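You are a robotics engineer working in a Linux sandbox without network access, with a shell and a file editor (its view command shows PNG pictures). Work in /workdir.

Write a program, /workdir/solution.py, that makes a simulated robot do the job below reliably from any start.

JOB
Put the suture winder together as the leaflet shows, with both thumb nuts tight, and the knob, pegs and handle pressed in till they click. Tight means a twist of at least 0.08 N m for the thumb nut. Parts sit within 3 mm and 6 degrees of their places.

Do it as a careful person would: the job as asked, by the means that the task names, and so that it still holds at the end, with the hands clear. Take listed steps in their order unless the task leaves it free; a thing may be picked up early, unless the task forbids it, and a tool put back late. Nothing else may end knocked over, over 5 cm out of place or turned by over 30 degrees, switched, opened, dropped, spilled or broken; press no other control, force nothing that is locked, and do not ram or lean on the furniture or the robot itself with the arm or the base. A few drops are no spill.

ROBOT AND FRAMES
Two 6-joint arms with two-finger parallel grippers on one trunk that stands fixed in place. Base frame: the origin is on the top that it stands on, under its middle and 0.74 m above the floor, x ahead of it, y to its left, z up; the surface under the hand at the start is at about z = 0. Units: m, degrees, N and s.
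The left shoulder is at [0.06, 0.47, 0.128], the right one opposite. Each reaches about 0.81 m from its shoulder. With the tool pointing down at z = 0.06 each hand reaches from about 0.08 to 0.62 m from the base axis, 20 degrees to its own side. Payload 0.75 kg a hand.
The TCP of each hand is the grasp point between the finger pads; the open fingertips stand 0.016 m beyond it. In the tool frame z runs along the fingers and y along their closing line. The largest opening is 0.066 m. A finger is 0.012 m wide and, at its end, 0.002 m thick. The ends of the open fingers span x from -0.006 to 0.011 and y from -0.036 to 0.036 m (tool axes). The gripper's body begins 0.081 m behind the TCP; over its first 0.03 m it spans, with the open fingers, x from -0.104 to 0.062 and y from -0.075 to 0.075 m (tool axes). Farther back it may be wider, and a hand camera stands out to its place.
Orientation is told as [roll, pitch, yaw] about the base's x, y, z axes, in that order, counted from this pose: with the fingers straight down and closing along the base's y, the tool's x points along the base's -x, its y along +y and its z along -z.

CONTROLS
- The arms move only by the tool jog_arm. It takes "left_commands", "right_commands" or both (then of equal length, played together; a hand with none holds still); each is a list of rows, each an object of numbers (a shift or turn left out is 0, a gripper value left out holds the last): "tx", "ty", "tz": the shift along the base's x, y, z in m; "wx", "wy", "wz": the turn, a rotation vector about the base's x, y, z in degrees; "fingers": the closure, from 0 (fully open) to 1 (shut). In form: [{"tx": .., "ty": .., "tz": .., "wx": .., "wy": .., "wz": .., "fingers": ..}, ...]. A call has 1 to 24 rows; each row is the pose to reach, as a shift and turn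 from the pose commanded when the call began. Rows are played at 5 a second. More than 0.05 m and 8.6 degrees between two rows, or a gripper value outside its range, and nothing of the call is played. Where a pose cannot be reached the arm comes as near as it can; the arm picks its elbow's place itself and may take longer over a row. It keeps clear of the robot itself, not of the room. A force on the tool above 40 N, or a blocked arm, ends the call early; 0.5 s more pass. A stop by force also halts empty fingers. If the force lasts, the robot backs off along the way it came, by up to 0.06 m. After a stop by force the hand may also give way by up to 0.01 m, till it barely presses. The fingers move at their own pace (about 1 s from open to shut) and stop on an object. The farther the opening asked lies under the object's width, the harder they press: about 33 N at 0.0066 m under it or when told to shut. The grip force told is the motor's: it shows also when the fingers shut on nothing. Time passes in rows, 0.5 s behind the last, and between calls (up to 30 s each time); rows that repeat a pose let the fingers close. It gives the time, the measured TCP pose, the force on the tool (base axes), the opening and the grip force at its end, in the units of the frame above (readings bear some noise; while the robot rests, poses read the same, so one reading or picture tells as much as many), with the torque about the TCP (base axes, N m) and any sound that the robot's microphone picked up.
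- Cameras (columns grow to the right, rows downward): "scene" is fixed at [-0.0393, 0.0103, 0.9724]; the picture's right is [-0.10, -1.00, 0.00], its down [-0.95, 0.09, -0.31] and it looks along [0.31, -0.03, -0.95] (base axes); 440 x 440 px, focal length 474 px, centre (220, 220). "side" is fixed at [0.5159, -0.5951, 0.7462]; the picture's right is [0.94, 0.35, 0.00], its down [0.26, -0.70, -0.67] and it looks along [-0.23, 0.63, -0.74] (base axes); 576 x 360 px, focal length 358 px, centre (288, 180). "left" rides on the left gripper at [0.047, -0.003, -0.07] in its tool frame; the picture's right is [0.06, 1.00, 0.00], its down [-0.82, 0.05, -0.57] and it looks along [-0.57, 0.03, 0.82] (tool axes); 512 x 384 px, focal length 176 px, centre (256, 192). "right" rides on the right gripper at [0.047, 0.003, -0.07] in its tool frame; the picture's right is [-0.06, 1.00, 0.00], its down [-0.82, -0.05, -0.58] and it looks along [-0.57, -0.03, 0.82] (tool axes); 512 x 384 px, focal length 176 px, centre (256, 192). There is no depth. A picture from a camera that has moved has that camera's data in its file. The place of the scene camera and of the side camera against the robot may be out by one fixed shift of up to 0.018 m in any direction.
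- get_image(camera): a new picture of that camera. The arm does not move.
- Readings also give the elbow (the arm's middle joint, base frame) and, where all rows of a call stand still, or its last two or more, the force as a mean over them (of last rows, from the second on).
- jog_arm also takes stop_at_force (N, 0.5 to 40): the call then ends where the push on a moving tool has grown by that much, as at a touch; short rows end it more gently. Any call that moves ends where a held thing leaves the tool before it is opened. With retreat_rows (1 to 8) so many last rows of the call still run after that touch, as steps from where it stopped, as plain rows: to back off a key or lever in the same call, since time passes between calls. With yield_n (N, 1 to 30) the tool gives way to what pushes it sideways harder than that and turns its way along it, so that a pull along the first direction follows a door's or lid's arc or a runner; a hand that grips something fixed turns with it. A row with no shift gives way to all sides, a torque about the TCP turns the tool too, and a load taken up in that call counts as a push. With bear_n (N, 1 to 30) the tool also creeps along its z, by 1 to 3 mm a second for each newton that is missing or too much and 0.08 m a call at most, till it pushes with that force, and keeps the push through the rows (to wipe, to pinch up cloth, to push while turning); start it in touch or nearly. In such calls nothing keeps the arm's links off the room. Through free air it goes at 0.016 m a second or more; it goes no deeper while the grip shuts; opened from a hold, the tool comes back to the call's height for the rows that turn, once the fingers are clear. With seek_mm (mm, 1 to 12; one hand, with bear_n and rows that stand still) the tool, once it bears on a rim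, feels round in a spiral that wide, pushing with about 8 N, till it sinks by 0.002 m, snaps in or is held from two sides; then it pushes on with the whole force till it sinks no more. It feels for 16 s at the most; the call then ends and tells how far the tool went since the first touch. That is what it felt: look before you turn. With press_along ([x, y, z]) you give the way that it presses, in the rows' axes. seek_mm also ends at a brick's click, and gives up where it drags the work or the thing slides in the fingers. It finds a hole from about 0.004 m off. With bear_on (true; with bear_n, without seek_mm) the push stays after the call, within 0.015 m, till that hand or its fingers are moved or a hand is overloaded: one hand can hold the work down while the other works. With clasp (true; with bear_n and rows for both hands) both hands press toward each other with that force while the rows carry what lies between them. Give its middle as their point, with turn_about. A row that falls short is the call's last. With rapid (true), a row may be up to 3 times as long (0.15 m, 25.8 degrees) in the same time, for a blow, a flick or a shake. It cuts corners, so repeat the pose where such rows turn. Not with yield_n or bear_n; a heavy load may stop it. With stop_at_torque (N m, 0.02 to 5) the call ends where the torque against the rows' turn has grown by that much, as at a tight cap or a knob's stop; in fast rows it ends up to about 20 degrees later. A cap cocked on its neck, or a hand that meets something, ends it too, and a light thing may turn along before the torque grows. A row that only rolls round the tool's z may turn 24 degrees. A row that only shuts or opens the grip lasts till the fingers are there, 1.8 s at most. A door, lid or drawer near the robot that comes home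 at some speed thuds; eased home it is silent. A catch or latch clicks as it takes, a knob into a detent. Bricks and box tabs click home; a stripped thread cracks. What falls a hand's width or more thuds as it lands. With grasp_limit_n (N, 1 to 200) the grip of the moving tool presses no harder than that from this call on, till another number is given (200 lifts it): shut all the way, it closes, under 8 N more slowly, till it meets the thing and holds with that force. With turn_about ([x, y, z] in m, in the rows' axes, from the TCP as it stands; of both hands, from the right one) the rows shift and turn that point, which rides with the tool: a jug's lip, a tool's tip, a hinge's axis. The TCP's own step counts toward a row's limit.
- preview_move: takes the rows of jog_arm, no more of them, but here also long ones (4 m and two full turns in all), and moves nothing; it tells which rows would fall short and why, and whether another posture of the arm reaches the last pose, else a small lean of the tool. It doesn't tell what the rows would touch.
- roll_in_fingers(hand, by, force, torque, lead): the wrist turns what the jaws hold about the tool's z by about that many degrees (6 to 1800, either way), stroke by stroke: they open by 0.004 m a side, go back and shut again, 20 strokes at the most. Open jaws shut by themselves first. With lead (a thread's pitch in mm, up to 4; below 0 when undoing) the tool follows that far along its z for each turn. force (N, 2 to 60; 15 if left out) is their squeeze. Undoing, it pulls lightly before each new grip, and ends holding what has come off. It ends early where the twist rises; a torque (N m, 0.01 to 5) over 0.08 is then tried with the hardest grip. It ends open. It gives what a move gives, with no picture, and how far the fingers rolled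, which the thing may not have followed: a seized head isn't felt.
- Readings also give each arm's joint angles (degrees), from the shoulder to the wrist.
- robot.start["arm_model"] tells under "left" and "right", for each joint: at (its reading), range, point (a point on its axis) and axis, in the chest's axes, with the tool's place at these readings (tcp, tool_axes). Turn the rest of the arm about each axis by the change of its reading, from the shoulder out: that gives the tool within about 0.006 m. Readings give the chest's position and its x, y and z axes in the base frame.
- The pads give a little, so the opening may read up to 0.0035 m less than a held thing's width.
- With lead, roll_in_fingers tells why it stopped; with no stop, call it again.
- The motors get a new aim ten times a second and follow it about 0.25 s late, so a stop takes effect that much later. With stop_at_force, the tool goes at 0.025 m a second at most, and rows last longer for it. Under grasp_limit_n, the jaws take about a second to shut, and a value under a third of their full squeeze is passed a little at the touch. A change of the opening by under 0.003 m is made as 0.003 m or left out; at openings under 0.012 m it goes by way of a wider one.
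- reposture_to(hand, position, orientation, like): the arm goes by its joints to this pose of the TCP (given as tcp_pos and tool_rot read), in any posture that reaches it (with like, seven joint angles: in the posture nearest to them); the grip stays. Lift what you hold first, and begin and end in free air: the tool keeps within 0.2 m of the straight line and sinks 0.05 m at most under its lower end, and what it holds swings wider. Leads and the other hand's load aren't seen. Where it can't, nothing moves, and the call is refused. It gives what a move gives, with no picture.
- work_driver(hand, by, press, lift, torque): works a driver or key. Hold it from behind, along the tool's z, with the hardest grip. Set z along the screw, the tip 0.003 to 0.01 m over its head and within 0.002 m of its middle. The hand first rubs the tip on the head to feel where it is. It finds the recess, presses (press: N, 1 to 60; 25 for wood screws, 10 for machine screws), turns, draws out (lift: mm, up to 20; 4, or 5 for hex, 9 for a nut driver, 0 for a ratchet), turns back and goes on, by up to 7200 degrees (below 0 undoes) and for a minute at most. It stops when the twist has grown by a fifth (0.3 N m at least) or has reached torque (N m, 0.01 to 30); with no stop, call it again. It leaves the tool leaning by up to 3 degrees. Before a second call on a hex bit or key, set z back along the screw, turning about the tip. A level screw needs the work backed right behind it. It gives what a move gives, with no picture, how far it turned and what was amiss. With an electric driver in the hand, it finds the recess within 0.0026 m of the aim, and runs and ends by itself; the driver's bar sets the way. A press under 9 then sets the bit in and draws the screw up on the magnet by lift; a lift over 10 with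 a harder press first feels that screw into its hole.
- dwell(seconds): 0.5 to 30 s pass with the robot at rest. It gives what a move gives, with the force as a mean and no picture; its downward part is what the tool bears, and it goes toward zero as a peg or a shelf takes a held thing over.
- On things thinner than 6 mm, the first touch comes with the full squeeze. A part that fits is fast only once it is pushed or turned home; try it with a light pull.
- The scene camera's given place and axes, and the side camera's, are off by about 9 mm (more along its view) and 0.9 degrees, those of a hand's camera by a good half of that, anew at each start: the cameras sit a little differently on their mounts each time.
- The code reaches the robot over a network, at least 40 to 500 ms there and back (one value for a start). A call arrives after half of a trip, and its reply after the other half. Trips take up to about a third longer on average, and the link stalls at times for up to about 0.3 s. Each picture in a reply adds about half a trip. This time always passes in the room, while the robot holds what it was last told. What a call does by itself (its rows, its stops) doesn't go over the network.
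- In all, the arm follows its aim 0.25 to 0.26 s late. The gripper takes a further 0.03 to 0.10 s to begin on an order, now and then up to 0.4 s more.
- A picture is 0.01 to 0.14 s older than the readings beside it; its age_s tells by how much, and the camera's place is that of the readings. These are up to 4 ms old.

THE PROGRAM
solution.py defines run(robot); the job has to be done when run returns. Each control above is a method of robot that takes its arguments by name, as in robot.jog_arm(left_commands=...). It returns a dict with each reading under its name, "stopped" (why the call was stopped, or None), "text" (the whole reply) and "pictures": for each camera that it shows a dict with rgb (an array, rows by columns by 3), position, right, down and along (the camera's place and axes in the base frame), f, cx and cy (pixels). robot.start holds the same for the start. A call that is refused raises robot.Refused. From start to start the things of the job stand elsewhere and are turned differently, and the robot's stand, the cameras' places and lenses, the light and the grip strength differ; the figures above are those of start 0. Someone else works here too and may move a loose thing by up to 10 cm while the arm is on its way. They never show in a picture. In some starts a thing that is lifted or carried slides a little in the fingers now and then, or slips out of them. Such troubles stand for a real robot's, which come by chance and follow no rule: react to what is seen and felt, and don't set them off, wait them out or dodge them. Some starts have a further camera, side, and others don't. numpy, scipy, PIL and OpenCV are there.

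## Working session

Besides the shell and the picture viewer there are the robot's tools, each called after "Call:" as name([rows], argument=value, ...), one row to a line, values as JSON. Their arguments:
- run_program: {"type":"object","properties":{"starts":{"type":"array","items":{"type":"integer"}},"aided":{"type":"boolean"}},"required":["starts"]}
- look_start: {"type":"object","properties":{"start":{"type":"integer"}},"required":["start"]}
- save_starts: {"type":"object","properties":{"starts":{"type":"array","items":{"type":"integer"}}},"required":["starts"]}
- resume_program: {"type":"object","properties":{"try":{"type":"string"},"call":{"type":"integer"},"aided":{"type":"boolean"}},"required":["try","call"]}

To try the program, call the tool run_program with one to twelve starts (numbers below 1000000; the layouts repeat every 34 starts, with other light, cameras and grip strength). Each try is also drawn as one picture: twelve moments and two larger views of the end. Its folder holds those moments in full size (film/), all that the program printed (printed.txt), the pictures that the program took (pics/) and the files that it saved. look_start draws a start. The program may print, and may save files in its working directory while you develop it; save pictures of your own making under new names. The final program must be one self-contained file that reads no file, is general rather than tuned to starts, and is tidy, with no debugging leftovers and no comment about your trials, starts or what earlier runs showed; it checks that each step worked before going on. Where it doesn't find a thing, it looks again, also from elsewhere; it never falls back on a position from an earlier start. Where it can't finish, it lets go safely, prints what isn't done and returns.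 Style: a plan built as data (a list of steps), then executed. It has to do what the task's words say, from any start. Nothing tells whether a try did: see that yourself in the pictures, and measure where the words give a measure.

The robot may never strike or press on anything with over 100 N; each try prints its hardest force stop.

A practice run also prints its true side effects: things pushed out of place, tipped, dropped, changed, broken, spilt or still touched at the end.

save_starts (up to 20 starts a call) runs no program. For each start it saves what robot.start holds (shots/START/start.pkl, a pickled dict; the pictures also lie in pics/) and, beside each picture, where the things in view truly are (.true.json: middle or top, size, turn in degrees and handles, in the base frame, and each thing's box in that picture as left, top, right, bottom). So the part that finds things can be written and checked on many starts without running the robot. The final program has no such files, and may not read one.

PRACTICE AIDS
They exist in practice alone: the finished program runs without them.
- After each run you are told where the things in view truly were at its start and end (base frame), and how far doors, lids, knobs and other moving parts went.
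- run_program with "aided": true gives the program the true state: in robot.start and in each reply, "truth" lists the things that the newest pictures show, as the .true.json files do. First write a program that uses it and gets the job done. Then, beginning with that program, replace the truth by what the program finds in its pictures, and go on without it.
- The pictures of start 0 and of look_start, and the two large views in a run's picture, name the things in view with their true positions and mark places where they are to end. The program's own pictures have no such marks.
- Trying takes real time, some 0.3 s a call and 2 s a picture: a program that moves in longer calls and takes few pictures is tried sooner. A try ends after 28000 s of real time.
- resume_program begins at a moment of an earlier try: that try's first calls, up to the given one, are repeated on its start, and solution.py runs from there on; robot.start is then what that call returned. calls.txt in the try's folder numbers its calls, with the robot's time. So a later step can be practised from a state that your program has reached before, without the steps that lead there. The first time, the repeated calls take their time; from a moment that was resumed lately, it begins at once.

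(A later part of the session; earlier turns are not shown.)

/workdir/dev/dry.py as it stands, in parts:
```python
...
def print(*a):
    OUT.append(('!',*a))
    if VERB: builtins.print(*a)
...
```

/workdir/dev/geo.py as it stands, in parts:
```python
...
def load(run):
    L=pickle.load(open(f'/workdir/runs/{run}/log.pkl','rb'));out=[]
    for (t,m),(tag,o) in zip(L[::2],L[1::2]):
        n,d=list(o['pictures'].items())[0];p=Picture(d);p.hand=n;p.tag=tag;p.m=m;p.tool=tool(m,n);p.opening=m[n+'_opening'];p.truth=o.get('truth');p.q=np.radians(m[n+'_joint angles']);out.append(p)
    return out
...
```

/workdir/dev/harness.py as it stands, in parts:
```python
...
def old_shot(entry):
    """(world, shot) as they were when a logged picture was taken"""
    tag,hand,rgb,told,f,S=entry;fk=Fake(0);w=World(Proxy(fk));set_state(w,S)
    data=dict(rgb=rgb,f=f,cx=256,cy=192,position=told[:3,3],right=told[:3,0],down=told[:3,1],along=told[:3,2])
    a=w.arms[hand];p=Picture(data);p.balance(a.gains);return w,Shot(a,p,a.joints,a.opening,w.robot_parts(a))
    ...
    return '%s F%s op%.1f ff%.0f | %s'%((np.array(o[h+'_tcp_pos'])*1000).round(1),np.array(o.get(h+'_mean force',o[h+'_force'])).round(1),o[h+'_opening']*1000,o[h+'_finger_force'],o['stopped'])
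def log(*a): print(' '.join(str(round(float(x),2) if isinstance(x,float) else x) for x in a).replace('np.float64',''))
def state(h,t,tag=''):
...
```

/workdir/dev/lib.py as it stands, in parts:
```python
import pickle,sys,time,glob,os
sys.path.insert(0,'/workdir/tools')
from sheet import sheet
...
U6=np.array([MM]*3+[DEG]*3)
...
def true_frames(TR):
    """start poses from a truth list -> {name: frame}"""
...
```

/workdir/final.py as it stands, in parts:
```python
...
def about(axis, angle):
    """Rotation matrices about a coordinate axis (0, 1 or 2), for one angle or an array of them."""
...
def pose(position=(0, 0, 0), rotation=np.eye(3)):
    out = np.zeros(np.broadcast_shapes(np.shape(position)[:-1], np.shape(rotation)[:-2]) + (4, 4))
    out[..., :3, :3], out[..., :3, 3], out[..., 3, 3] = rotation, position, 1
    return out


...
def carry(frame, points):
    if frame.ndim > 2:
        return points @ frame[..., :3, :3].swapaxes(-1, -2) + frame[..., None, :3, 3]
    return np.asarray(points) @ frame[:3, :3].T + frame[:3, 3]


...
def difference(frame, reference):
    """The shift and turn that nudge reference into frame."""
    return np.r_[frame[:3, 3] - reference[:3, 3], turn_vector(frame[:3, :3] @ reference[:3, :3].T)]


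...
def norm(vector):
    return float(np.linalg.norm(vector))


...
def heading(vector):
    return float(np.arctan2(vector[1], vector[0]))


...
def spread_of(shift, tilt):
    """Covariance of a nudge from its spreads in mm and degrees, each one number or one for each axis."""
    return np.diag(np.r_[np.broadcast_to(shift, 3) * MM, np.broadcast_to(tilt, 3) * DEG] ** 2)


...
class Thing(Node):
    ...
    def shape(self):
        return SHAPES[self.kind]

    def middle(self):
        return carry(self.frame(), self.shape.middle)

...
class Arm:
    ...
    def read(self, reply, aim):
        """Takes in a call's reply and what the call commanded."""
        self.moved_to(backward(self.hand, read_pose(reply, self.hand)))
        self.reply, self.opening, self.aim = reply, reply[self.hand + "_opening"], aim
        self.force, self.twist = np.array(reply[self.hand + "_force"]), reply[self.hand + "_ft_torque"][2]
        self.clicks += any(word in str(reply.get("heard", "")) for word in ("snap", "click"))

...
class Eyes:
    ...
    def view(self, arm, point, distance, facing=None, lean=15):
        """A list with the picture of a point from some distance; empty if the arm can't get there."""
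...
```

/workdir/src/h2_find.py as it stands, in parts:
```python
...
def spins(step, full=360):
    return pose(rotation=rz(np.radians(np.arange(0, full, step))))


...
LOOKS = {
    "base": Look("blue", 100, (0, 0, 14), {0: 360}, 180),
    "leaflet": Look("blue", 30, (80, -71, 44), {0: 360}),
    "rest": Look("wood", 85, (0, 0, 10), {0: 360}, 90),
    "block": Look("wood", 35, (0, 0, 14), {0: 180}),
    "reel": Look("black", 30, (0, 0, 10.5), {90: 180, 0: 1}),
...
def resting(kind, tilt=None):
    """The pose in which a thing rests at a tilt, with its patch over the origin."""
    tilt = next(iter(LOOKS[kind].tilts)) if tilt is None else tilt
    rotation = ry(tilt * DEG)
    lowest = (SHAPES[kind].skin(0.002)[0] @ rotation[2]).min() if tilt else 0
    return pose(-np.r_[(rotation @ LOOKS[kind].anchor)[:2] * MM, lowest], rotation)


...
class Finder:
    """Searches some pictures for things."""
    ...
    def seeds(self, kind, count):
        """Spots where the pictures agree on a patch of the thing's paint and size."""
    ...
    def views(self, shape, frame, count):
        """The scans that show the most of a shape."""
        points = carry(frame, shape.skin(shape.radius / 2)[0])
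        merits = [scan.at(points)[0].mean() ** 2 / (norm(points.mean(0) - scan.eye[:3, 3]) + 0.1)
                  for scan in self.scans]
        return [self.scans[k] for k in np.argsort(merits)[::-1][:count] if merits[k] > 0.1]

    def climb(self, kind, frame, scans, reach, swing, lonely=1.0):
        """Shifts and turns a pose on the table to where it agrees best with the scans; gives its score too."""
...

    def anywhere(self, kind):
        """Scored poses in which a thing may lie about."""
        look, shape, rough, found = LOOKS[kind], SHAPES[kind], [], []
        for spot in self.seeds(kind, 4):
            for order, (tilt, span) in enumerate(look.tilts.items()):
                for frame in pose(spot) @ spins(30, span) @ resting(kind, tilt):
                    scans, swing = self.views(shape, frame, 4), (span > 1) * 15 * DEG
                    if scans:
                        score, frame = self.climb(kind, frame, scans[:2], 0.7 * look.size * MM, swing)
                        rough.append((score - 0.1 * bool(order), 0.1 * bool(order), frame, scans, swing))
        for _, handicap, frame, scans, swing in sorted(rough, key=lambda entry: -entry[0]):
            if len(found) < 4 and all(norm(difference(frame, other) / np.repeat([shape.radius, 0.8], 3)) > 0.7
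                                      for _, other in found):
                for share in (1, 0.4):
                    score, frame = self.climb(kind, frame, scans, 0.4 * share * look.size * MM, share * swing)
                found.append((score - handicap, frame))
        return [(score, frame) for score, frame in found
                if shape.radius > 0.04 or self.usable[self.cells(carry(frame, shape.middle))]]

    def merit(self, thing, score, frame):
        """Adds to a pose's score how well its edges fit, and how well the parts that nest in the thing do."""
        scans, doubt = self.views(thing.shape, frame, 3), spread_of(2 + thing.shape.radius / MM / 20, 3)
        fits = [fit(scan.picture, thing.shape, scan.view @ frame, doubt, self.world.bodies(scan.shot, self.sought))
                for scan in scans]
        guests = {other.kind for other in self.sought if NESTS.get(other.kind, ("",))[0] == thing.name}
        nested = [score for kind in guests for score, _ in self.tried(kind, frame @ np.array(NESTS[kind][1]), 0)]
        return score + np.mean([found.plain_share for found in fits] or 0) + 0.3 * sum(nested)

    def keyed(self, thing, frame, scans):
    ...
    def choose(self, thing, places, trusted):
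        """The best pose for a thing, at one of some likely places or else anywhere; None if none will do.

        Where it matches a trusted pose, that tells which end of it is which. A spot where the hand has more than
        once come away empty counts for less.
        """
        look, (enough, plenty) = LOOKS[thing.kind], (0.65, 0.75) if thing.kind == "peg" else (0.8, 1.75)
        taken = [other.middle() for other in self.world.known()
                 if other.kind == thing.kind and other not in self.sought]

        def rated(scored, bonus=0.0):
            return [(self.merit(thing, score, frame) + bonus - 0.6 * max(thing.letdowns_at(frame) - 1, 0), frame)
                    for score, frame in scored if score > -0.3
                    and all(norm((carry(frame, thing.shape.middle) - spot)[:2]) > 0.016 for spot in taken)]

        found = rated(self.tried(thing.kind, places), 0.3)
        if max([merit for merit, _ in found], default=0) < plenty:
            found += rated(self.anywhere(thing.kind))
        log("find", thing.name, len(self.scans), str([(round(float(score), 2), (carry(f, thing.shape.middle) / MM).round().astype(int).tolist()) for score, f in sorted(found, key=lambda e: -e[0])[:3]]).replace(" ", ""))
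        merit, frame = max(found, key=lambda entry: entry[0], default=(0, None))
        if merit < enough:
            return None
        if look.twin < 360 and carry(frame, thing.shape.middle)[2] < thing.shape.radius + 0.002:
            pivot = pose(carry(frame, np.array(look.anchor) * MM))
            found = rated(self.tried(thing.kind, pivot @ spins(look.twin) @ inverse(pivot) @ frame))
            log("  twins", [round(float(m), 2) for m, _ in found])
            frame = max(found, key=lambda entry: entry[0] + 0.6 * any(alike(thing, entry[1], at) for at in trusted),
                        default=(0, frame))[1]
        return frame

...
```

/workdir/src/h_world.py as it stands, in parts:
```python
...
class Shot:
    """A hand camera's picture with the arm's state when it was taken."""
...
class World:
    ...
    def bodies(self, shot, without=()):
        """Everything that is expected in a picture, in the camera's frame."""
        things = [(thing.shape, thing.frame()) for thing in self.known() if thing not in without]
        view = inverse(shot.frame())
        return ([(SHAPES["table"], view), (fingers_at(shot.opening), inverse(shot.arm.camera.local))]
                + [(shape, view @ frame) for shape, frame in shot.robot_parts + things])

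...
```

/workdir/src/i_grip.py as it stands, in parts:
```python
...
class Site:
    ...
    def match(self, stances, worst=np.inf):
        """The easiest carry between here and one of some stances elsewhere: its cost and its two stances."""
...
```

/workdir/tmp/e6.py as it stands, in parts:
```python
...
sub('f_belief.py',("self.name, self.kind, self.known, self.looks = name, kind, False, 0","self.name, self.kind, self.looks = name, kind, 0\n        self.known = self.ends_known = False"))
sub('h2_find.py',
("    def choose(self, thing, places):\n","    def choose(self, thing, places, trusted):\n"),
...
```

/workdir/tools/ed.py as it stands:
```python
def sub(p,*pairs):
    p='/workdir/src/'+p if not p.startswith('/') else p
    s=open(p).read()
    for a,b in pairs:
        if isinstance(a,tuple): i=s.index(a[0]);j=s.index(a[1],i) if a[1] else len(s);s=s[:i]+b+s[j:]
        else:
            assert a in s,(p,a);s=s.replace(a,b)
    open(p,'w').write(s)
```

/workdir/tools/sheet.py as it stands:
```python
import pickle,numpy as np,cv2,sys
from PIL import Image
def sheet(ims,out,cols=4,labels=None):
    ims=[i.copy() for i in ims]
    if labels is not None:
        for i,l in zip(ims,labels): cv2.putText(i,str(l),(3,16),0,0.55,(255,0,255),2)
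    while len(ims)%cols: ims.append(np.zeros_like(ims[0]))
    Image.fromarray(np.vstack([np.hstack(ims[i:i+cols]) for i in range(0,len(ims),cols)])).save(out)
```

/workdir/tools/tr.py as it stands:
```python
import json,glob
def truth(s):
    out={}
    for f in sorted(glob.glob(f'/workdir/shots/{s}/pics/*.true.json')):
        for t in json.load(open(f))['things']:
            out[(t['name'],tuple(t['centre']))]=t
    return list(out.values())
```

View /workdir/tmp/a.png

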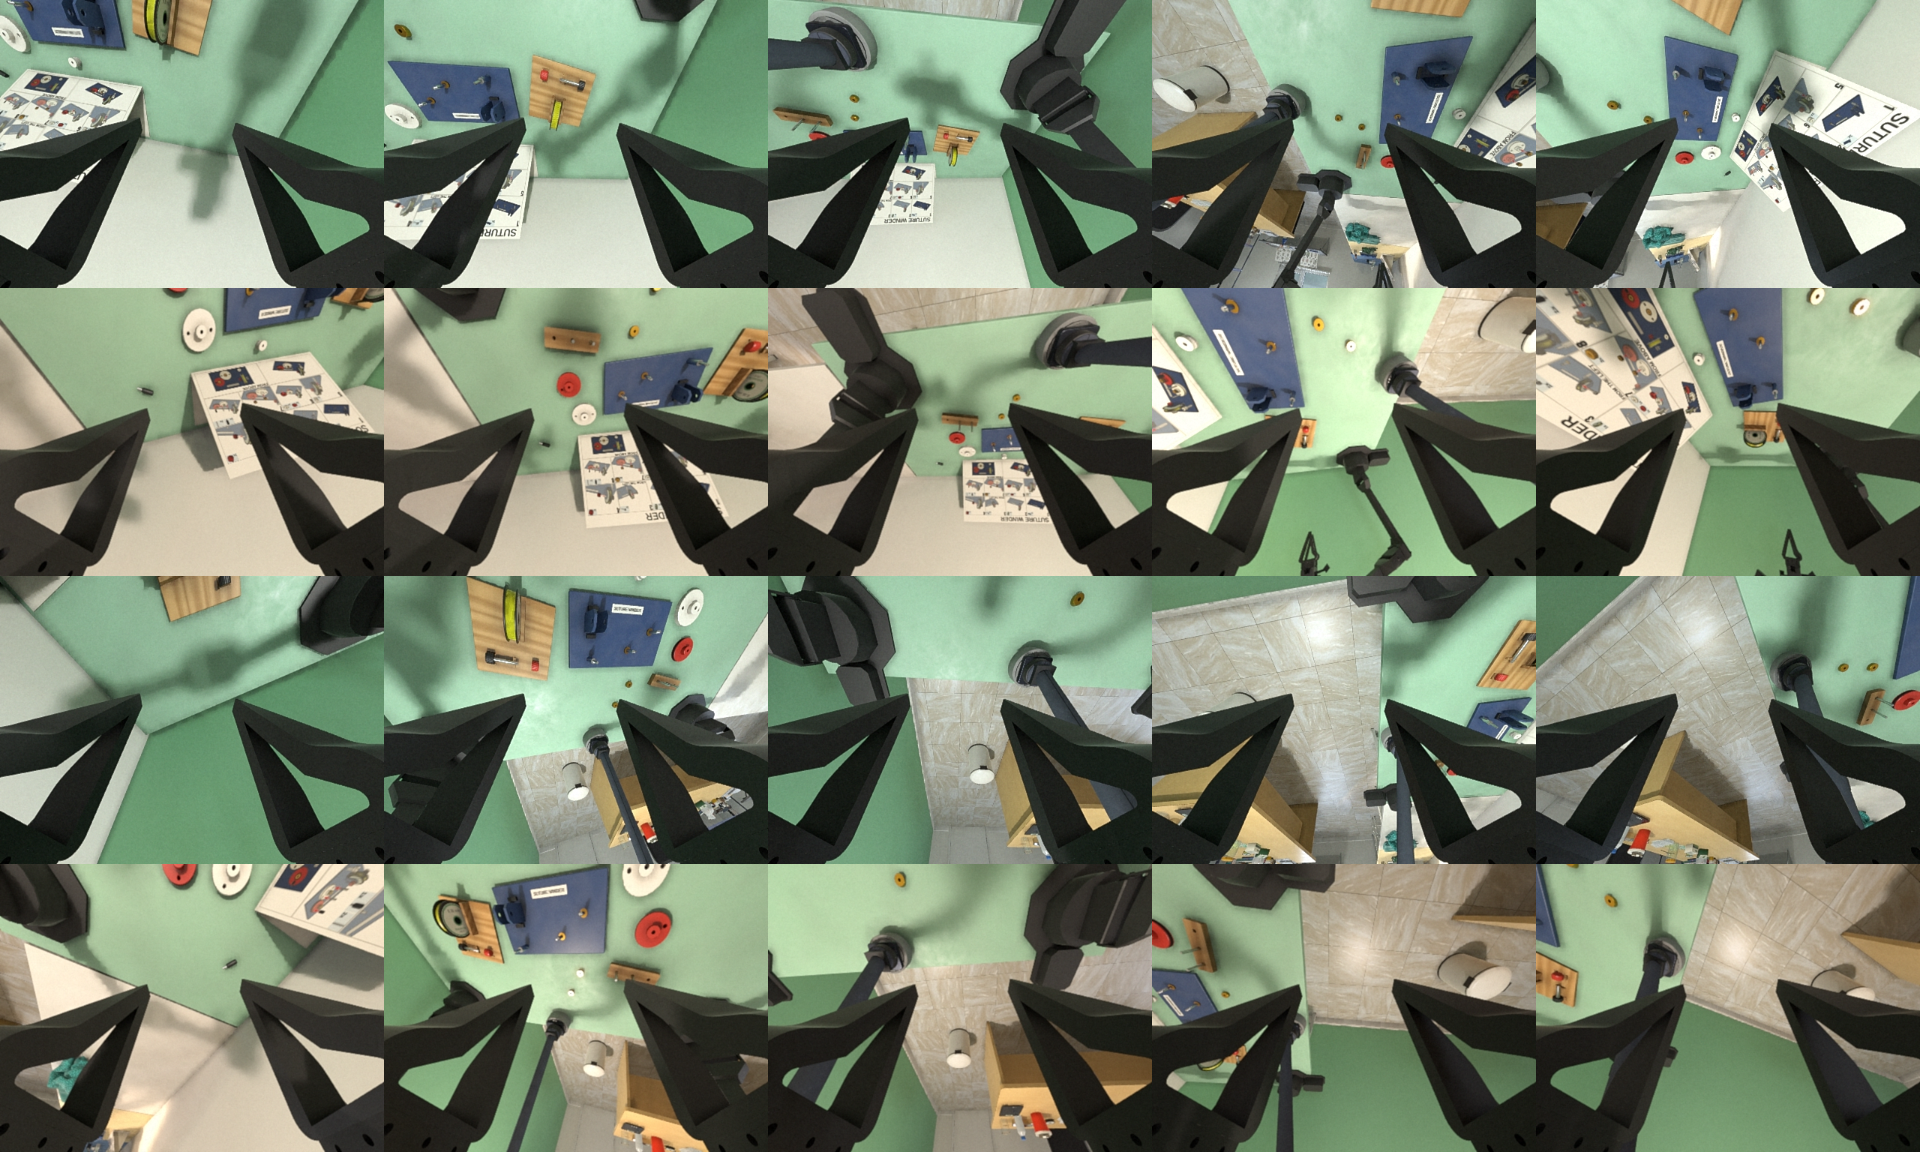

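```bash
cd /workdir; grep -h "find leaflet" runs/03[013]_*/dev.txt | cut -c1-110 | awk '{print $3,$4}' | sort | head -60 | cut -c1-70 | column -c 220; cat dev/fake.py | head -60; cat > tmp/v.py <<'E'
exec(open('/workdir/dev/lib.py').read()); exec(open('/workdir/dev/harness.py').read())
L=pickle.load(open('runs/033_start42/log.pkl','rb'))
def rebuild(S,k):
    """world as at shot k, with shots 0..k"""
    w,_=old_shot(S[k]);shots=[]
    for e in S[:k+1]:
        w2,sh=old_shot(e);a=w.arms[sh.arm.hand];shots.append(Shot(a,sh.picture,sh.joints.copy(),sh.opening,sh.robot_parts))
    return w,shots
w,shots=rebuild(L['shots'],10);shots=shots[:10]
T=true_frames(truth(42%34));lf=w.things['leaflet']
print(T['leaflet'][:3,3]/MM,w.things['base'].middle()/MM,carry(T['base'],SHAPES['base'].middle)/MM)
F=Finder(w,shots,[lf])
print('true anchor',carry(T['leaflet'],np.array(LOOKS['leaflet'].anchor)*MM)/MM)
for s in F.seeds('leaflet',8): print(s/MM)
sc=F.views(lf.shape,T['leaflet'],4);r=F.climb('leaflet',T['leaflet'],sc,.01,.05);print(r[0],F.merit(lf,*r),difference(r[1],T['leaflet'])/U6)
for s in F.scans:
    v,h,b=s.at(carry(T['leaflet'],np.array([(80,-71,44),(60,-71,44),(-100,-75,38)])*MM));print(s.shot.arm.hand,v,h.round(2).tolist())
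E
python3 tmp/v.py | cut -c1-220
```

```text
# kinematic stand-in robot for catching plain bugs offline
class Fake:
    class Refused(Exception): pass
    def __init__(s,k):
        s.start=pickle.load(open(f'/workdir/shots/{k}/start.pkl','rb'));s.T={n:rd(s.start,n) for n in SIDES};s.op={n:.066 for n in SIDES};s.C={n:inverse(s.T[n])@Picture(s.start['pictures'][n]).told for n in SIDES};s.calls=0
    def rep(s):
        o={'stopped':None,'text':''};s.calls+=1
        for n,T in s.T.items(): o.update({n+'_tcp_pos':T[:3,3],n+'_tool_rot':Rotation.from_matrix(T[:3,:3]@TOOL_DOWN).as_euler('xyz',degrees=True),n+'_opening':s.op[n],n+'_force':[0,0,0]})
        return o
    def reposture_to(s,hand,position,orientation): s.T[hand]=pose(position,Rotation.from_euler('xyz',orientation,degrees=True).as_matrix()@TOOL_DOWN);return s.rep()
    def jog_arm(s,**k):
        for n in SIDES:
            if n+'_commands' in k:
                R=k[n+'_commands'];D=np.array([[0]*6]+[[r.get(x,0) for x in ROW_KEYS] for r in R]);d=np.diff(D,axis=0)
                assert len(R)<=24 and np.linalg.norm(d[:,:3],axis=1).max()<=.05 and np.linalg.norm(d[:,3:],axis=1).max()<=8.6,d
                s.T[n]=nudged(s.T[n],D[-1]*np.repeat([1,DEG],3));s.op[n]=.066*(1-R[-1].get('fingers',1-s.op[n]/.066))
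        return s.rep()
    def get_image(s,camera):
        E=s.T[camera]@s.C[camera];return {'pictures':{camera:{**s.start['pictures'][camera],'position':E[:3,3],'right':E[:3,0],'down':E[:3,1],'along':E[:3,2]}}}
[633. -68.   0.] [371.75 -29.21  39.95] [366. -32.  40.]
true anchor [ 560.61 -146.75   44.  ]
[565.  62.   0.]
[ 550. -133.    0.]
[ 590. -178.    0.]
[545.  -3.   0.]
[-360.  157.    0.]
[ 310.   -108.     14.47]
[310.   32.   14.1]
[305.    97.    13.93]
0.7337462625666271 1.4755843927552026 [4.71 2.23 0.   0.   0.   1.15]
left [ True  True  True] [[4.210000038146973, -0.10999999940395355, 0.27000001072883606], [4.510000228881836, -0.03999999910593033, -0.10000000149011612], [5.170000076293945, 0.029999999329447746, -0.029999999329447746]]
left [False False False] [[3.940000057220459, -0.11999999731779099, -0.05999999865889549], [3.940000057220459, -0.10000000149011612, -0.03999999910593033], [3.319999933242798, -0.03999999910593033, 0.009999999776482582]]
left [False False  True] [[3.2699999809265137, 0.009999999776482582, -0.05000000074505806], [3.2100000381469727, -0.019999999552965164, -0.07000000029802322], [5.050000190734863, 0.029999999329447746, -0.0399999991059303
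left [ True  True  True] [[4.179999828338623, -0.1599999964237213, 0.23000000417232513], [4.480000019073486, -0.03999999910593033, -0.07999999821186066], [4.510000228881836, -0.029999999329447746, -0.10000000149011612]]
left [ True  True  True] [[4.190000057220459, -0.15000000596046448, 0.20999999344348907], [4.489999771118164, -0.07999999821186066, -0.07999999821186066], [4.570000171661377, -0.03999999910593033, -0.10999999940395355]]
right [ True  True  True] [[4.21999979019165, -0.12999999523162842, 0.25999999046325684], [4.670000076293945, -0.009999999776482582, -0.23000000417232513], [5.199999809265137, 0.019999999552965164, -0.029999999329447746]
right [ True  True False] [[4.210000038146973, -0.11999999731779099, 0.23999999463558197], [4.599999904632568, -0.019999999552965164, -0.15000000596046448], [3.690000057220459, -0.05999999865889549, -0.05000000074505806]
right [ True  True  True] [[4.159999847412109, -0.07999999821186066, 0.25999999046325684], [4.539999961853027, -0.03999999910593033, -0.14000000059604645], [5.019999980926514, 0.019999999552965164, -0.03999999910593033]]
right [False False  True] [[5.050000190734863, -0.20999999344348907, -0.10999999940395355], [5.039999961853027, -0.20999999344348907, -0.10999999940395355], [5.110000133514404, -0.019999999552965164, -0.05000000074505806
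right [ True  True  True] [[4.119999885559082, -0.12999999523162842, 0.23999999463558197], [4.5, -0.029999999329447746, -0.46000000834465027], [5.099999904632568, -0.009999999776482582, -0.05000000074505806]]bash: column: command not found
```

```bash
cd /workdir; grep -h "find leaflet" runs/03[013]_*/dev.txt | awk '{print $3,$4}' | cut -c1-9 | tr '\n' ' ' | cut -c1-600; echo; cat >> dev/harness.py <<'E'

def rebuild(S,k):
    """world as at shot k, with shots 0..k"""
    w,_=old_shot(S[k]);shots=[]
    for e in S[:k+1]:
        w2,sh=old_shot(e);a=w.arms[sh.arm.hand];shots.append(Shot(a,sh.picture,sh.joints.copy(),sh.opening,sh.robot_parts))
    return w,shots
E
cat > tmp/v.py <<'E'
exec(open('/workdir/dev/lib.py').read()); exec(open('/workdir/dev/harness.py').read())
L=pickle.load(open('runs/033_start42/log.pkl','rb'))
w,shots=rebuild(L['shots'],10);shots=shots[:10]
T=true_frames(truth(42%34));lf=w.things['leaflet']
F=Finder(w,shots,[lf]);kind='leaflet'
for spot in F.seeds(kind,4):
    R=[]
    for frame in pose(spot)@spins(30)@resting(kind):
        sc=F.views(lf.shape,frame,4)
        if sc:
            s,f=F.climb(kind,frame,sc[:2],.021,15*DEG);R.append((round(s,2),round(heading(f[:3,0])/DEG),(f[:2,3]/MM).round().tolist(),[F.scans.index(x) for x in sc]))
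    print(spot/MM,sorted(R,key=lambda r:-r[0])[:3])
for s,f in F.anywhere(kind): print(s,F.merit(lf,s,f),f[:2,3]/MM,heading(f[:3,0])/DEG)
E
python3 tmp/v.py | sed 's/np.float64//g' | cut -c1-260
```

```text
10 [(1.58 18 [(1.88 10 [(1.52 18 [(1.81 10 [(1.62 18 [(1.88 10 [(1.6, 18 [(1.82 10 [(1.59 18 [(1.84 10 [(1.66 18 [(1.83 10 [(1.62 18 [(1.75 10 [(1.66 18 [(1.83 10 [(1.63 18 [(1.86 10 [(1.62 18 [(1.77 10 [(1.62 18 [(1.83 10 [(1.64 18 [(1.85 10 [(1.57 18 [(1.8, 10 [(1.64 18 [(1.69 10 [(1.58 18 [(1.82 10 [(1.61 18 [(1.75 10 [(1.67 18 [(1.96 10 [(1.61 18 [(1.84 10 [(1.47 18 [(1.62 10 [(1.58 18 [(1.83 10 [(1.54 18 [(1.74 10 [(1.53 18 [(1.85 10 [(1.57 18 [(1.79 10 [(1.54 18 [(1.72 1 [(0.75, 10 [(1.54 18 [(1.84 10 [(1.6, 18 [(1.91 10 [(1.63 18 [(1.74 10 [(1.66 18 [(1.84 10 [(1.58 18 [(1.89 10 [(1.67 

[565.  62.   0.] [((0.68), 99, [517.0, -31.0], [4, 9, 5, 0]), ((0.62), -177, [670.0, -30.0], [9, 4, 2, 7]), ((0.6), 148, [588.0, -59.0], [9, 5, 4, 7])]
[ 550. -133.    0.] [((0.87), 63, [466.0, -190.0], [4, 7, 5, 6]), ((0.76), -92, [642.0, -65.0], [4, 5, 9, 7]), ((0.75), 39, [446.0, -118.0], [7, 4, 9, 5])]
[ 590. -178.    0.] [((0.83), 159, [644.0, -279.0], [5, 6, 4, 7]), ((0.82), 27, [507.0, -130.0], [7, 4, 5, 6]), ((0.7), -90, [640.0, -85.0], [5, 4, 7, 9])]
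[545.  -3.   0.] [((0.84), -167, [626.0, -36.0], [9, 7, 6, 4]), ((0.62), 97, [485.0, -91.0], [4, 9, 5, 6]), ((0.6), -139, [678.0, 12.0], [4, 9, 0, 5])]
0.625589261651887 0.7213103857715626 [ 461.09 -208.07] 69.14999999999999
0.49245285673949785 0.5240318041079189 [646.89 -47.64] -168.42000000000002
0.6894584838873878 0.767276849628649 [ 638.18 -289.29] 153.42
0.5560833974048957 0.7049247521286033 [ 512.89 -141.46] 27.0
```

```bash
cd /workdir; cat > tmp/v.py <<'E'
import glob,re,collections,numpy as np,ast
D=collections.defaultdict(list)
for f in sorted(glob.glob('runs/03[013]_*/dev.txt')):
    if '033_start42' in f: continue
    for l in open(f):
        m=re.match(r'find (.*?) (\d+) (\[.*)',l)
        if m:
            c=ast.literal_eval(m[3]);nm=m[1].replace('first ','').replace('second ','')
            D[nm,int(m[2])>3].append(c[0][0] if c else 0)
for k in sorted(D): print(k,len(D[k]),sorted(D[k])[:9],'med',np.median(D[k]))
E
python3 tmp/v.py | cut -c1-200; grep -B3 -A3 "find leaflet 1 " runs/03[013]_*/dev.txt | grep -v start42 | cut -c1-200
```

```text
('axle', False) 47 [1.35, 1.4, 1.43, 1.47, 1.5, 1.5, 1.5, 1.52, 1.53] med 1.78
('axle', True) 35 [1.56, 1.61, 1.66, 1.67, 1.69, 1.7, 1.7, 1.7, 1.71] med 1.74
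('base', False) 7 [1.85, 1.86, 1.87, 1.93, 1.95, 1.95, 1.99] med 1.93
('base', True) 35 [1.29, 1.39, 1.41, 1.42, 1.43, 1.45, 1.47, 1.47, 1.48] med 1.55
('block', True) 37 [0.56, 1.14, 2.09, 2.17, 2.18, 2.18, 2.21, 2.22, 2.22] med 2.27
('crank wheel', False) 39 [1.72, 1.83, 1.86, 1.89, 1.98, 2.01, 2.02, 2.02, 2.05] med 2.18
('crank wheel', True) 35 [1.4, 1.56, 1.58, 1.58, 1.61, 1.63, 1.63, 1.64, 1.64] med 1.68
('handle', False) 55 [1.76, 1.78, 1.81, 1.85, 1.86, 1.87, 1.87, 1.87, 1.88] med 1.96
('handle', True) 35 [1.15, 1.16, 1.24, 1.25, 1.28, 1.32, 1.32, 1.33, 1.36] med 1.43
('knob', False) 48 [1.82, 1.87, 1.92, 1.94, 1.96, 1.97, 1.98, 2.0, 2.0] med 2.135
('knob', True) 35 [1.95, 1.95, 1.96, 1.96, 2.0, 2.01, 2.01, 2.02, 2.03] med 2.08
('leaflet', False) 1 [0.75] med 0.75
('leaflet', True) 70 [1.47, 1.51, 1.52, 1.53, 1.54, 1.54, 1.54, 1.54, 1.57] med 1.67
('nut', False) 117 [-0.38, 0.15, 0.4, 0.47, 0.56, 0.6, 0.63, 0.63, 0.64] med 1.87
('nut', True) 86 [0, 0.48, 0.48, 0.48, 0.48, 0.48, 0.48, 0.5, 0.54] med 1.36
('peg', False) 109 [0.33, 0.57, 0.69, 0.72, 0.84, 0.86, 0.9, 0.92, 1.02] med 1.5
('peg', True) 72 [0.73, 0.74, 0.76, 0.77, 0.78, 0.8, 0.81, 0.82, 0.85] med 1.1150000000000002
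('reel', False) 40 [1.62, 1.65, 1.66, 1.66, 1.67, 1.69, 1.7, 1.71, 1.72] med 1.79
('reel', True) 35 [1.11, 1.15, 1.19, 1.26, 1.26, 1.26, 1.27, 1.28, 1.28] med 1.45
('rest', False) 1 [1.74] med 1.74
('rest', True) 35 [2.22, 2.24, 2.25, 2.27, 2.28, 2.28, 2.31, 2.35, 2.35] med 2.37
('roller', False) 35 [1.87, 1.87, 1.92, 1.94, 1.94, 1.95, 1.97, 1.97, 2.01] med 2.1
('roller', True) 35 [1.39, 1.39, 1.43, 1.44, 1.46, 1.51, 1.52, 1.55, 1.55] med 1.62
('winding wheel', False) 40 [1.74, 1.77, 1.78, 1.79, 2.15, 2.16, 2.18, 2.2, 2.2] med 2.25
('winding wheel', True) 35 [1.35, 1.4, 1.43, 1.45, 1.47, 1.47, 1.48, 1.49, 1.5] med 1.6
runs/031_start8/dev.txt-Done: mount the handle.
runs/031_start8/dev.txt-== mount first peg call 485 shot 101 t 879 real 640
runs/031_start8/dev.txt-   holes 0.0
runs/031_start8/dev.txt:find leaflet 1 [(0.75,[704,-331,132]),(0.62,[781,-268,132]),(0.0,[290,-283,147])]
runs/031_start8/dev.txt-find first peg 1 [(1.43,[234,-256,38]),(1.42,[234,-257,38]),(0.31,[227,-301,38])]
runs/031_start8/dev.txt-   plan 0.4 right 
runs/031_start8/dev.txt-   reach ((0.64), (0.62)) ['base', 'block']
```

```bash
cd /workdir; cat > tmp/e.py <<'E'
import sys;sys.path.insert(0,'/workdir/tools')
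from ed import sub
sub('h2_find.py',
('''    def anywhere(self, kind):
        """Scored poses in which a thing may lie about."""
''','''    def anywhere(self, kind, count, views):
        """Up to `count` scored poses in which a thing may lie about, sifted by so many views."""
'''),
('for spot in self.seeds(kind, 4):','for spot in self.seeds(kind, 2 * views):'),
('self.climb(kind, frame, scans[:2], 0.7 * look.size * MM, swing)','self.climb(kind, frame, scans[:views], 0.7 * look.size * MM, swing)'),
('''            if len(found) < 4 and all(norm(difference(frame, other) / np.repeat([shape.radius, 0.8], 3)) > 0.7
                                      for _, other in found):''','''            if len(found) < count and all(norm(difference(frame, other) / scale) > 0.7 for _, other in found):'''),
('''        look, shape, rough, found = LOOKS[kind], SHAPES[kind], [], []
''','''        look, shape, rough, found = LOOKS[kind], SHAPES[kind], [], []
        scale = np.repeat([min(shape.radius, 0.08), 0.8], 3)
'''),
('''        look, (enough, plenty) = LOOKS[thing.kind], (0.65, 0.75) if thing.kind == "peg" else (0.8, 1.75)
''','''        look, enough = LOOKS[thing.kind], 0.65 if thing.kind == "peg" else 0.8 if thing.kind in GRIPS else 1.1
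'''),
('''        if max([merit for merit, _ in found], default=0) < plenty:
            found += rated(self.anywhere(thing.kind))
''','''        for plenty, count, views in ((0.75 if thing.kind == "peg" else 1.75, 4, 2), (enough + 0.1, 12, 4)):
            if max([merit for merit, _ in found], default=0) < plenty:
                found += rated(self.anywhere(thing.kind, count, views))
'''),
)
E
python3 tmp/e.py; cat > tmp/v.py <<'E'
exec(open('/workdir/dev/lib.py').read()); exec(open('/workdir/dev/harness.py').read())
log=lambda *a:None
rng=np.random.default_rng(0)
for d in sorted(glob.glob('runs/03[013]_*'))[int(sys.argv[1])::2]:
    L=pickle.load(open(d+'/log.pkl','rb'));s=int(d.split('start')[1])
    w,shots=rebuild(L['shots'],10);shots=shots[:10]
    T=true_frames(truth(s%34));lf=w.things['leaflet'];ref=lf.frame() if lf.known else T['leaflet'];out=[]
    for k in range(3):
        lf.known=False
        sub_=[x for x in shots if k==0 or rng.random()<.75]
        F=Finder(w,sub_,[lf]);r=[]
        for c,v in((4,2),(12,4)):
            t=time.time();C=[(F.merit(lf,*x),x[1]) for x in F.anywhere('leaflet',c,v)];m,f=max(C,key=lambda e:e[0]);ok=norm(difference(f,ref)[:3])<.03
            r.append('%.2f%s'%(m,'' if ok else 'X'))
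            if ok and m>1.2 and k: break
        out.append('/'.join(r))
    print(d[5:],out,'%.0fs'%(time.time()-t),flush=True)
E
export OMP_NUM_THREADS=1 OPENBLAS_NUM_THREADS=1; (python3 tmp/v.py 0 > tmp/o0.txt 2>&1 & python3 tmp/v.py 1 > tmp/o1.txt 2>&1; wait); cat tmp/o0.txt tmp/o1.txt | cut -c1-150
```

```text
030_start0 ['1.58/1.58', '0.97X/1.46', '1.57'] 1s
030_start14 ['1.62/1.62', '1.62', '1.62'] 1s
030_start17 ['1.61/1.62', '1.53', '1.59'] 1s
030_start26 ['1.60/1.62', '1.62', '1.57'] 1s
030_start5 ['1.63/1.62', '1.59', '1.04X/1.33X'] 1s
030_start7 ['1.64/1.64', '1.61', '1.60'] 1s
031_start10 ['1.75/1.75', '1.75', '1.08X/1.08X'] 1s
031_start16 ['1.57/1.58', '1.48', '1.58'] 1s
031_start19 ['1.65/1.67', '1.67', '1.56'] 1s
031_start21 ['1.51/1.57', '1.55', '1.58'] 1s
031_start24 ['1.53/1.53', '1.53', '1.59'] 1s
031_start27 ['1.57/1.56', '1.49', '1.01X/1.56'] 3s
033_start29 ['1.55/1.55', '1.41', '1.54'] 1s
033_start35 ['1.65/1.65', '1.59', '0.95X/1.54'] 2s
033_start39 ['1.64/1.63', '1.60', '1.61'] 1s
033_start41 ['1.61/1.61', '1.39', '1.59'] 1s
033_start43 ['1.60/1.60', '1.60', '1.56'] 1s
033_start55 ['1.62/1.65', '1.54', '1.54'] 1s
030_start11 ['1.53/1.76X', '0.92X/1.76X', '1.53'] 1s
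030_start15 ['1.55/1.55', '1.55', '1.53'] 1s
030_start23 ['1.66/1.65', '0.90X/1.52', '1.61'] 1s
030_start4 ['1.67/1.67', '1.67', '1.66'] 1s
030_start6 ['1.61/1.61', '1.56', '0.90X/1.36X'] 1s
030_start9 ['1.65/1.64', '1.64', '1.59'] 1s
031_start13 ['1.64/1.59', '1.64', '1.64'] 1s
031_start18 ['1.60/1.60', '1.36', '1.60'] 1s
031_start20 ['1.64/1.60', '1.68', '1.55'] 1s
031_start22 ['1.60/1.63', '1.62', '1.61'] 1s
031_start25 ['1.55/1.52', '1.55', '1.55'] 1s
031_start8 ['1.54/1.54', '1.49', '1.51'] 1s
033_start34 ['1.61/1.59', '1.47', '1.61'] 1s
033_start38 ['1.66/1.66', '1.63', '0.90X/1.47'] 2s
033_start40 ['1.68/1.68', '1.57', '1.59'] 1s
033_start42 ['0.77X/1.46', '0.90X/1.37', '0.79X/1.49'] 3s
033_start52 ['1.63/1.63', '1.63', '1.55'] 1s
033_start60 ['0.90X/1.55', '1.52', '0.94X/1.52'] 3s
```

```bash
cd /workdir; cat > tmp/v.py <<'E'
exec(open('/workdir/dev/lib.py').read()); exec(open('/workdir/dev/harness.py').read())
log=lambda *a:None
for d in ['runs/030_start11','runs/033_start60','runs/033_start42']:
    L=pickle.load(open(d+'/log.pkl','rb'));s=int(d.split('start')[1])
    w,shots=rebuild(L['shots'],10);shots=shots[:10]
    T=true_frames(truth(s%34));lf=w.things['leaflet'];lf.known=False
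    F=Finder(w,shots,[lf]);print(d,T['leaflet'][:2,3]/MM)
    for sc,f in F.anywhere('leaflet',12,4):
        S=F.views(lf.shape,f,3);fits=[fit(x.picture,lf.shape,x.view@f,spread_of(2+lf.shape.radius/MM/20,3),w.bodies(x.shot,[lf])) for x in S]
        print('%.2f %.2f'%(sc,F.merit(lf,sc,f)),(f[:2,3]/MM).round(),round(heading(f[:3,0])/DEG),[(x.points,round(float(x.plain_share),2)) for x in fits],len(F.views(lf.shape,f,10)))
E
python3 tmp/v.py | cut -c1-150
```

```text
runs/030_start11 [632. -15.]
0.78 1.76 [-214. -173.] -139 [(46, 0.98)] 1
0.80 1.52 [638. -13.] -90 [(139, 0.85), (235, 0.77), (189, 0.56)] 8
0.67 0.75 [ 592. -235.] 126 [(57, 0.04), (124, 0.18), (54, 0.02)] 6
0.69 0.75 [ 553. -205.] 101 [(55, 0.09), (101, 0.06), (40, 0.03)] 6
0.56 0.56 [ 658. -254.] 170 [(0, 0.0), (0, 0.0), (0, 0.0)] 6
0.63 0.82 [703. -50.] -110 [(171, 0.22), (238, 0.23), (76, 0.13)] 6
0.45 0.51 [ 502. -135.] 54 [(52, 0.08), (76, 0.12), (0, 0.0)] 8
0.56 0.85 [508. -22.] 99 [(131, 0.59), (57, 0.05), (31, 0.23)] 10
0.54 0.71 [592. -18.] 131 [(48, 0.02), (105, 0.19), (21, 0.29)] 9
0.64 0.99 [ 720. -104.] -132 [(124, 0.15), (107, 0.12), (50, 0.78)] 6
0.59 0.82 [668.  61.] -148 [(131, 0.15), (80, 0.38), (66, 0.15)] 7
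0.46 0.48 [-279. -124.] -107 [(0, 0.0), (45, 0.04)] 2
runs/033_start60 [632. -15.]
0.77 0.83 [ 539. -228.] 95 [(0, 0.0), (103, 0.05), (87, 0.11)] 6
0.77 1.55 [635. -10.] -92 [(238, 0.83), (207, 0.82), (118, 0.71)] 8
0.70 0.75 [733. -20.] -174 [(0, 0.0), (129, 0.13), (0, 0.0)] 7
0.59 0.63 [611.   3.] 90 [(41, 0.07), (76, 0.01), (43, 0.05)] 8
0.67 0.75 [754.  92.] -145 [(127, 0.08), (77, 0.1), (170, 0.08)] 7
0.67 0.76 [ 673. -222.] 155 [(64, 0.11), (103, 0.06), (67, 0.1)] 6
0.52 0.54 [651. -43.] -178 [(8, 0.0), (0, 0.0), (203, 0.09)] 7
0.65 0.70 [ 514. -148.] 98 [(37, 0.0), (114, 0.1), (39, 0.05)] 6
0.29 0.55 [688. -11.] 162 [(73, 0.77), (0, 0.0), (19, 0.0)] 7
0.66 0.73 [ 560. -283.] 132 [(61, 0.03), (65, 0.08), (115, 0.1)] 5
0.52 0.65 [601.  14.] 141 [(39, 0.03), (92, 0.14), (55, 0.22)] 7
0.53 0.70 [ 469. -211.] 67 [(139, 0.35), (176, 0.05), (118, 0.11)] 6
runs/033_start42 [633. -68.]
0.72 0.81 [ 629. -275.] 136 [(67, 0.03), (123, 0.11), (80, 0.11)] 6
0.72 0.77 [ 591. -248.] 145 [(57, 0.02), (66, 0.05), (136, 0.09)] 6
0.74 1.46 [637. -61.] -90 [(230, 0.66), (160, 0.79), (155, 0.71)] 7
0.62 0.65 [-346.   38.] 143 [(56, 0.05), (51, 0.02)] 2
0.44 0.46 [-232.   86.] -166 [(19, 0.05), (0, 0.0)] 2
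0.56 0.61 [678.  13.] -159 [(152, 0.09), (0, 0.0), (40, 0.05)] 8
0.57 0.65 [652. -38.] -156 [(105, 0.08), (60, 0.12), (178, 0.06)] 8
0.80 0.86 [ 548. -279.] 93 [(0, 0.0), (99, 0.07), (46, 0.11)] 6
0.55 0.65 [ 481. -179.] 70 [(96, 0.1), (139, 0.04), (134, 0.15)] 7
0.70 0.76 [479. -50.] 62 [(64, 0.11), (0, 0.0), (37, 0.08)] 10
0.69 0.73 [535.  11.] 84 [(84, 0.06), (51, 0.06), (0, 0.0)] 10
0.59 0.72 [ 644. -183.] -148 [(147, 0.08), (201, 0.09), (68, 0.21)] 6
```

```bash
cd /workdir; cat > tmp/e.py <<'E'
import sys;sys.path.insert(0,'/workdir/tools')
from ed import sub
sub('h2_find.py',
('''        return score + np.mean([found.plain_share for found in fits] or 0) + 0.3 * sum(nested)
''','''        extent = 1 if thing.kind in GRIPS else min(sum(found.points for found in fits) * MM / thing.shape.radius, 1)
        return score + extent * np.mean([found.plain_share for found in fits] or 0) + 0.3 * sum(nested)
'''))
E
python3 tmp/e.py; sed -n '/== mount axle/,/== mount roller/p' runs/033_start34/dev.txt | cut -c1-200
```

```text
== mount axle call 92 shot 27 t 202 real 208
find axle 1 [(1.87,[332,295,22]),(1.82,[332,295,22])]
   seated? [ 79.38 233.74] 76.54
   plan 1.43 left 
   shifted axle ((0.53), (0.75)) [-0.04 -0.84  3.83 -0.02  0.15 -0.36]
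   reach ((0.53), (0.75)) ['rest']
   reach ((0.76), (0.77)) ['rest']
   closed 22.5 32.9
   in hand ((0.61), (0.58)) [ 1.97  0.08  1.    0.13 -1.54 -0.31] ['rest']
   in hand 0.96 [ 2.82  0.65 -0.79  0.09 -0.57  0.43] ['base']
   shifted base ((0.32), (0.73)) [ 0.31  0.48  0.32  0.02 -0.08 -0.  ]
   in hand 0.94 [ 2.9   0.77 -1.21  0.07 -0.41  0.58] ['base']
   feed short 50.7 off 1.5 F [ 14. -11.  -0.] op 22.5 
   feed short 48.4 off 0.5 F [ 16. -10.  -2.] op 22.5 
   feed short 43.0 off 1.3 F [ 14. -10.  -1.] op 22.5 
   feed short 41.1 off 1.5 F [ 17. -10.  -2.] op 22.5 
   feed short 35.7 off 0.9 F [-2.  3.  4.] op 22.5 
   feed short 29.9 off 0.2 F [ 11. -10.  -2.] op 22.5 
   feed short 24.9 off 0.5 F [ 15. -12.  -3.] op 22.5 
   feed short 19.8 off 0.3 F [ 14. -11.  -3.] op 22.5 
   feed short 15.9 off 0.2 F [ 14. -12.  -3.] op 22.5 
   feed short 11.3 off 0.2 F [ 14. -12.  -2.] op 22.5 
   feed short 6.3 off 0.3 F [ 14. -12.  -2.] op 22.5 
   feed short 1.1 off 0.4 F [ 14. -13.  -3.] op 22.5 
   feed short 0.7 off 0.5 F [ 14. -11.  -6.] op 22.5 
   feed short 0.7 off 0.5 F [ 12.  -7. -10.] op 22.5 
   seated? [-0.14  0.99] 1.29
   seated? [-0.14  0.99] 1.29
Done: mount the axle.
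== mount knob call 125 shot 34 t 255 real 241
find knob 1 [(2.14,[346,223,22]),(2.12,[347,223,22])]
   bracing 4.2 right
   plan 1.42 left 
   reach 0.95 ['rest']
   ends [0.93 0.73]
   reach 0.9 ['rest']
   ends [0.88 0.72]
   closed 22.7 32.6
   in hand ((0.64), (0.65)) [2.5  0.07 0.01 0.28 0.4  0.77] ['rest']
   reach 1.0 ['base', 'rest']
   reach 0.98 ['base', 'rest']
   closed 22.4 33.4
   in hand ((0.58), (0.62)) [ 3.33  0.01 -1.34  0.18  0.22  0.4 ] ['base']
   in hand ((0.55), (0.52)) [ 3.73  0.05 -2.27  0.09  0.57  0.01] ['base', 'rest']
   feed short 13.1 off 0.6 F [ 2. -8. -0.] op 22.7 
   feed short 8.3 off 1.3 F [-6. 10.  2.] op 22.7 
   feed short 5.2 off 0.5 F [  6. -12.  -2.] op 22.7 
   feed short 3.1 off 0.7 F [  6. -15.  -1.] op 22.7 
   feed short 2.5 off 0.6 F [-6. 10.  2.] op 22.7 
   feed short 2.4 off 1.1 F [-2. -7. 14.] op 22.7 
   press 4 0 short 2.5 off 1.3 F [-13.  10.  -1.] op 22.7 
   press 8 0 short 2.5 off 1.5 F [-13.  -2.   1.] op 22.7 
Mishap with the knob: the knob doesn't click.
   bracing 4.65 right
   reach 0.98 ['base', 'rest']
   reach 0.99 ['base', 'rest']
   closed 22.5 32.6
   in hand ((0.6), (0.61)) [ 4.    0.09 -2.92  0.01  0.86 -0.37] ['base']
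   in hand ((0.57), (0.57)) [ 4.16  0.1  -3.05  0.01  0.58 -0.38] ['base', 'rest']
   feed short 13.3 off 0.7 F [-7. 11. -1.] op 22.7 
   feed short 8.5 off 0.6 F [  6. -16.  -1.] op 22.7 
   feed short 4.1 off 0.1 F [  7. -14.  -1.] op 22.7 
   feed short 3.7 off 0.2 F [-8. 11. -0.] op 22.7 
   feed short 2.9 off 0.7 F [-10.  10.  -1.] op 22.7 
   press 4 0 short 3.5 off 1.3 F [-7. -0. -1.] op 22.7 
   press 8 0 short 3.5 off 1.8 F [-10.  -6.   3.] op 22.7 
   press 12 2 short 2.8 off 1.2 F [ 2. -5. -0.] op 22.7 
   seated? [3.06 2.12] 0.52
Done: mount the knob.
== mount roller call 188 shot 47 t 359 real 313
```

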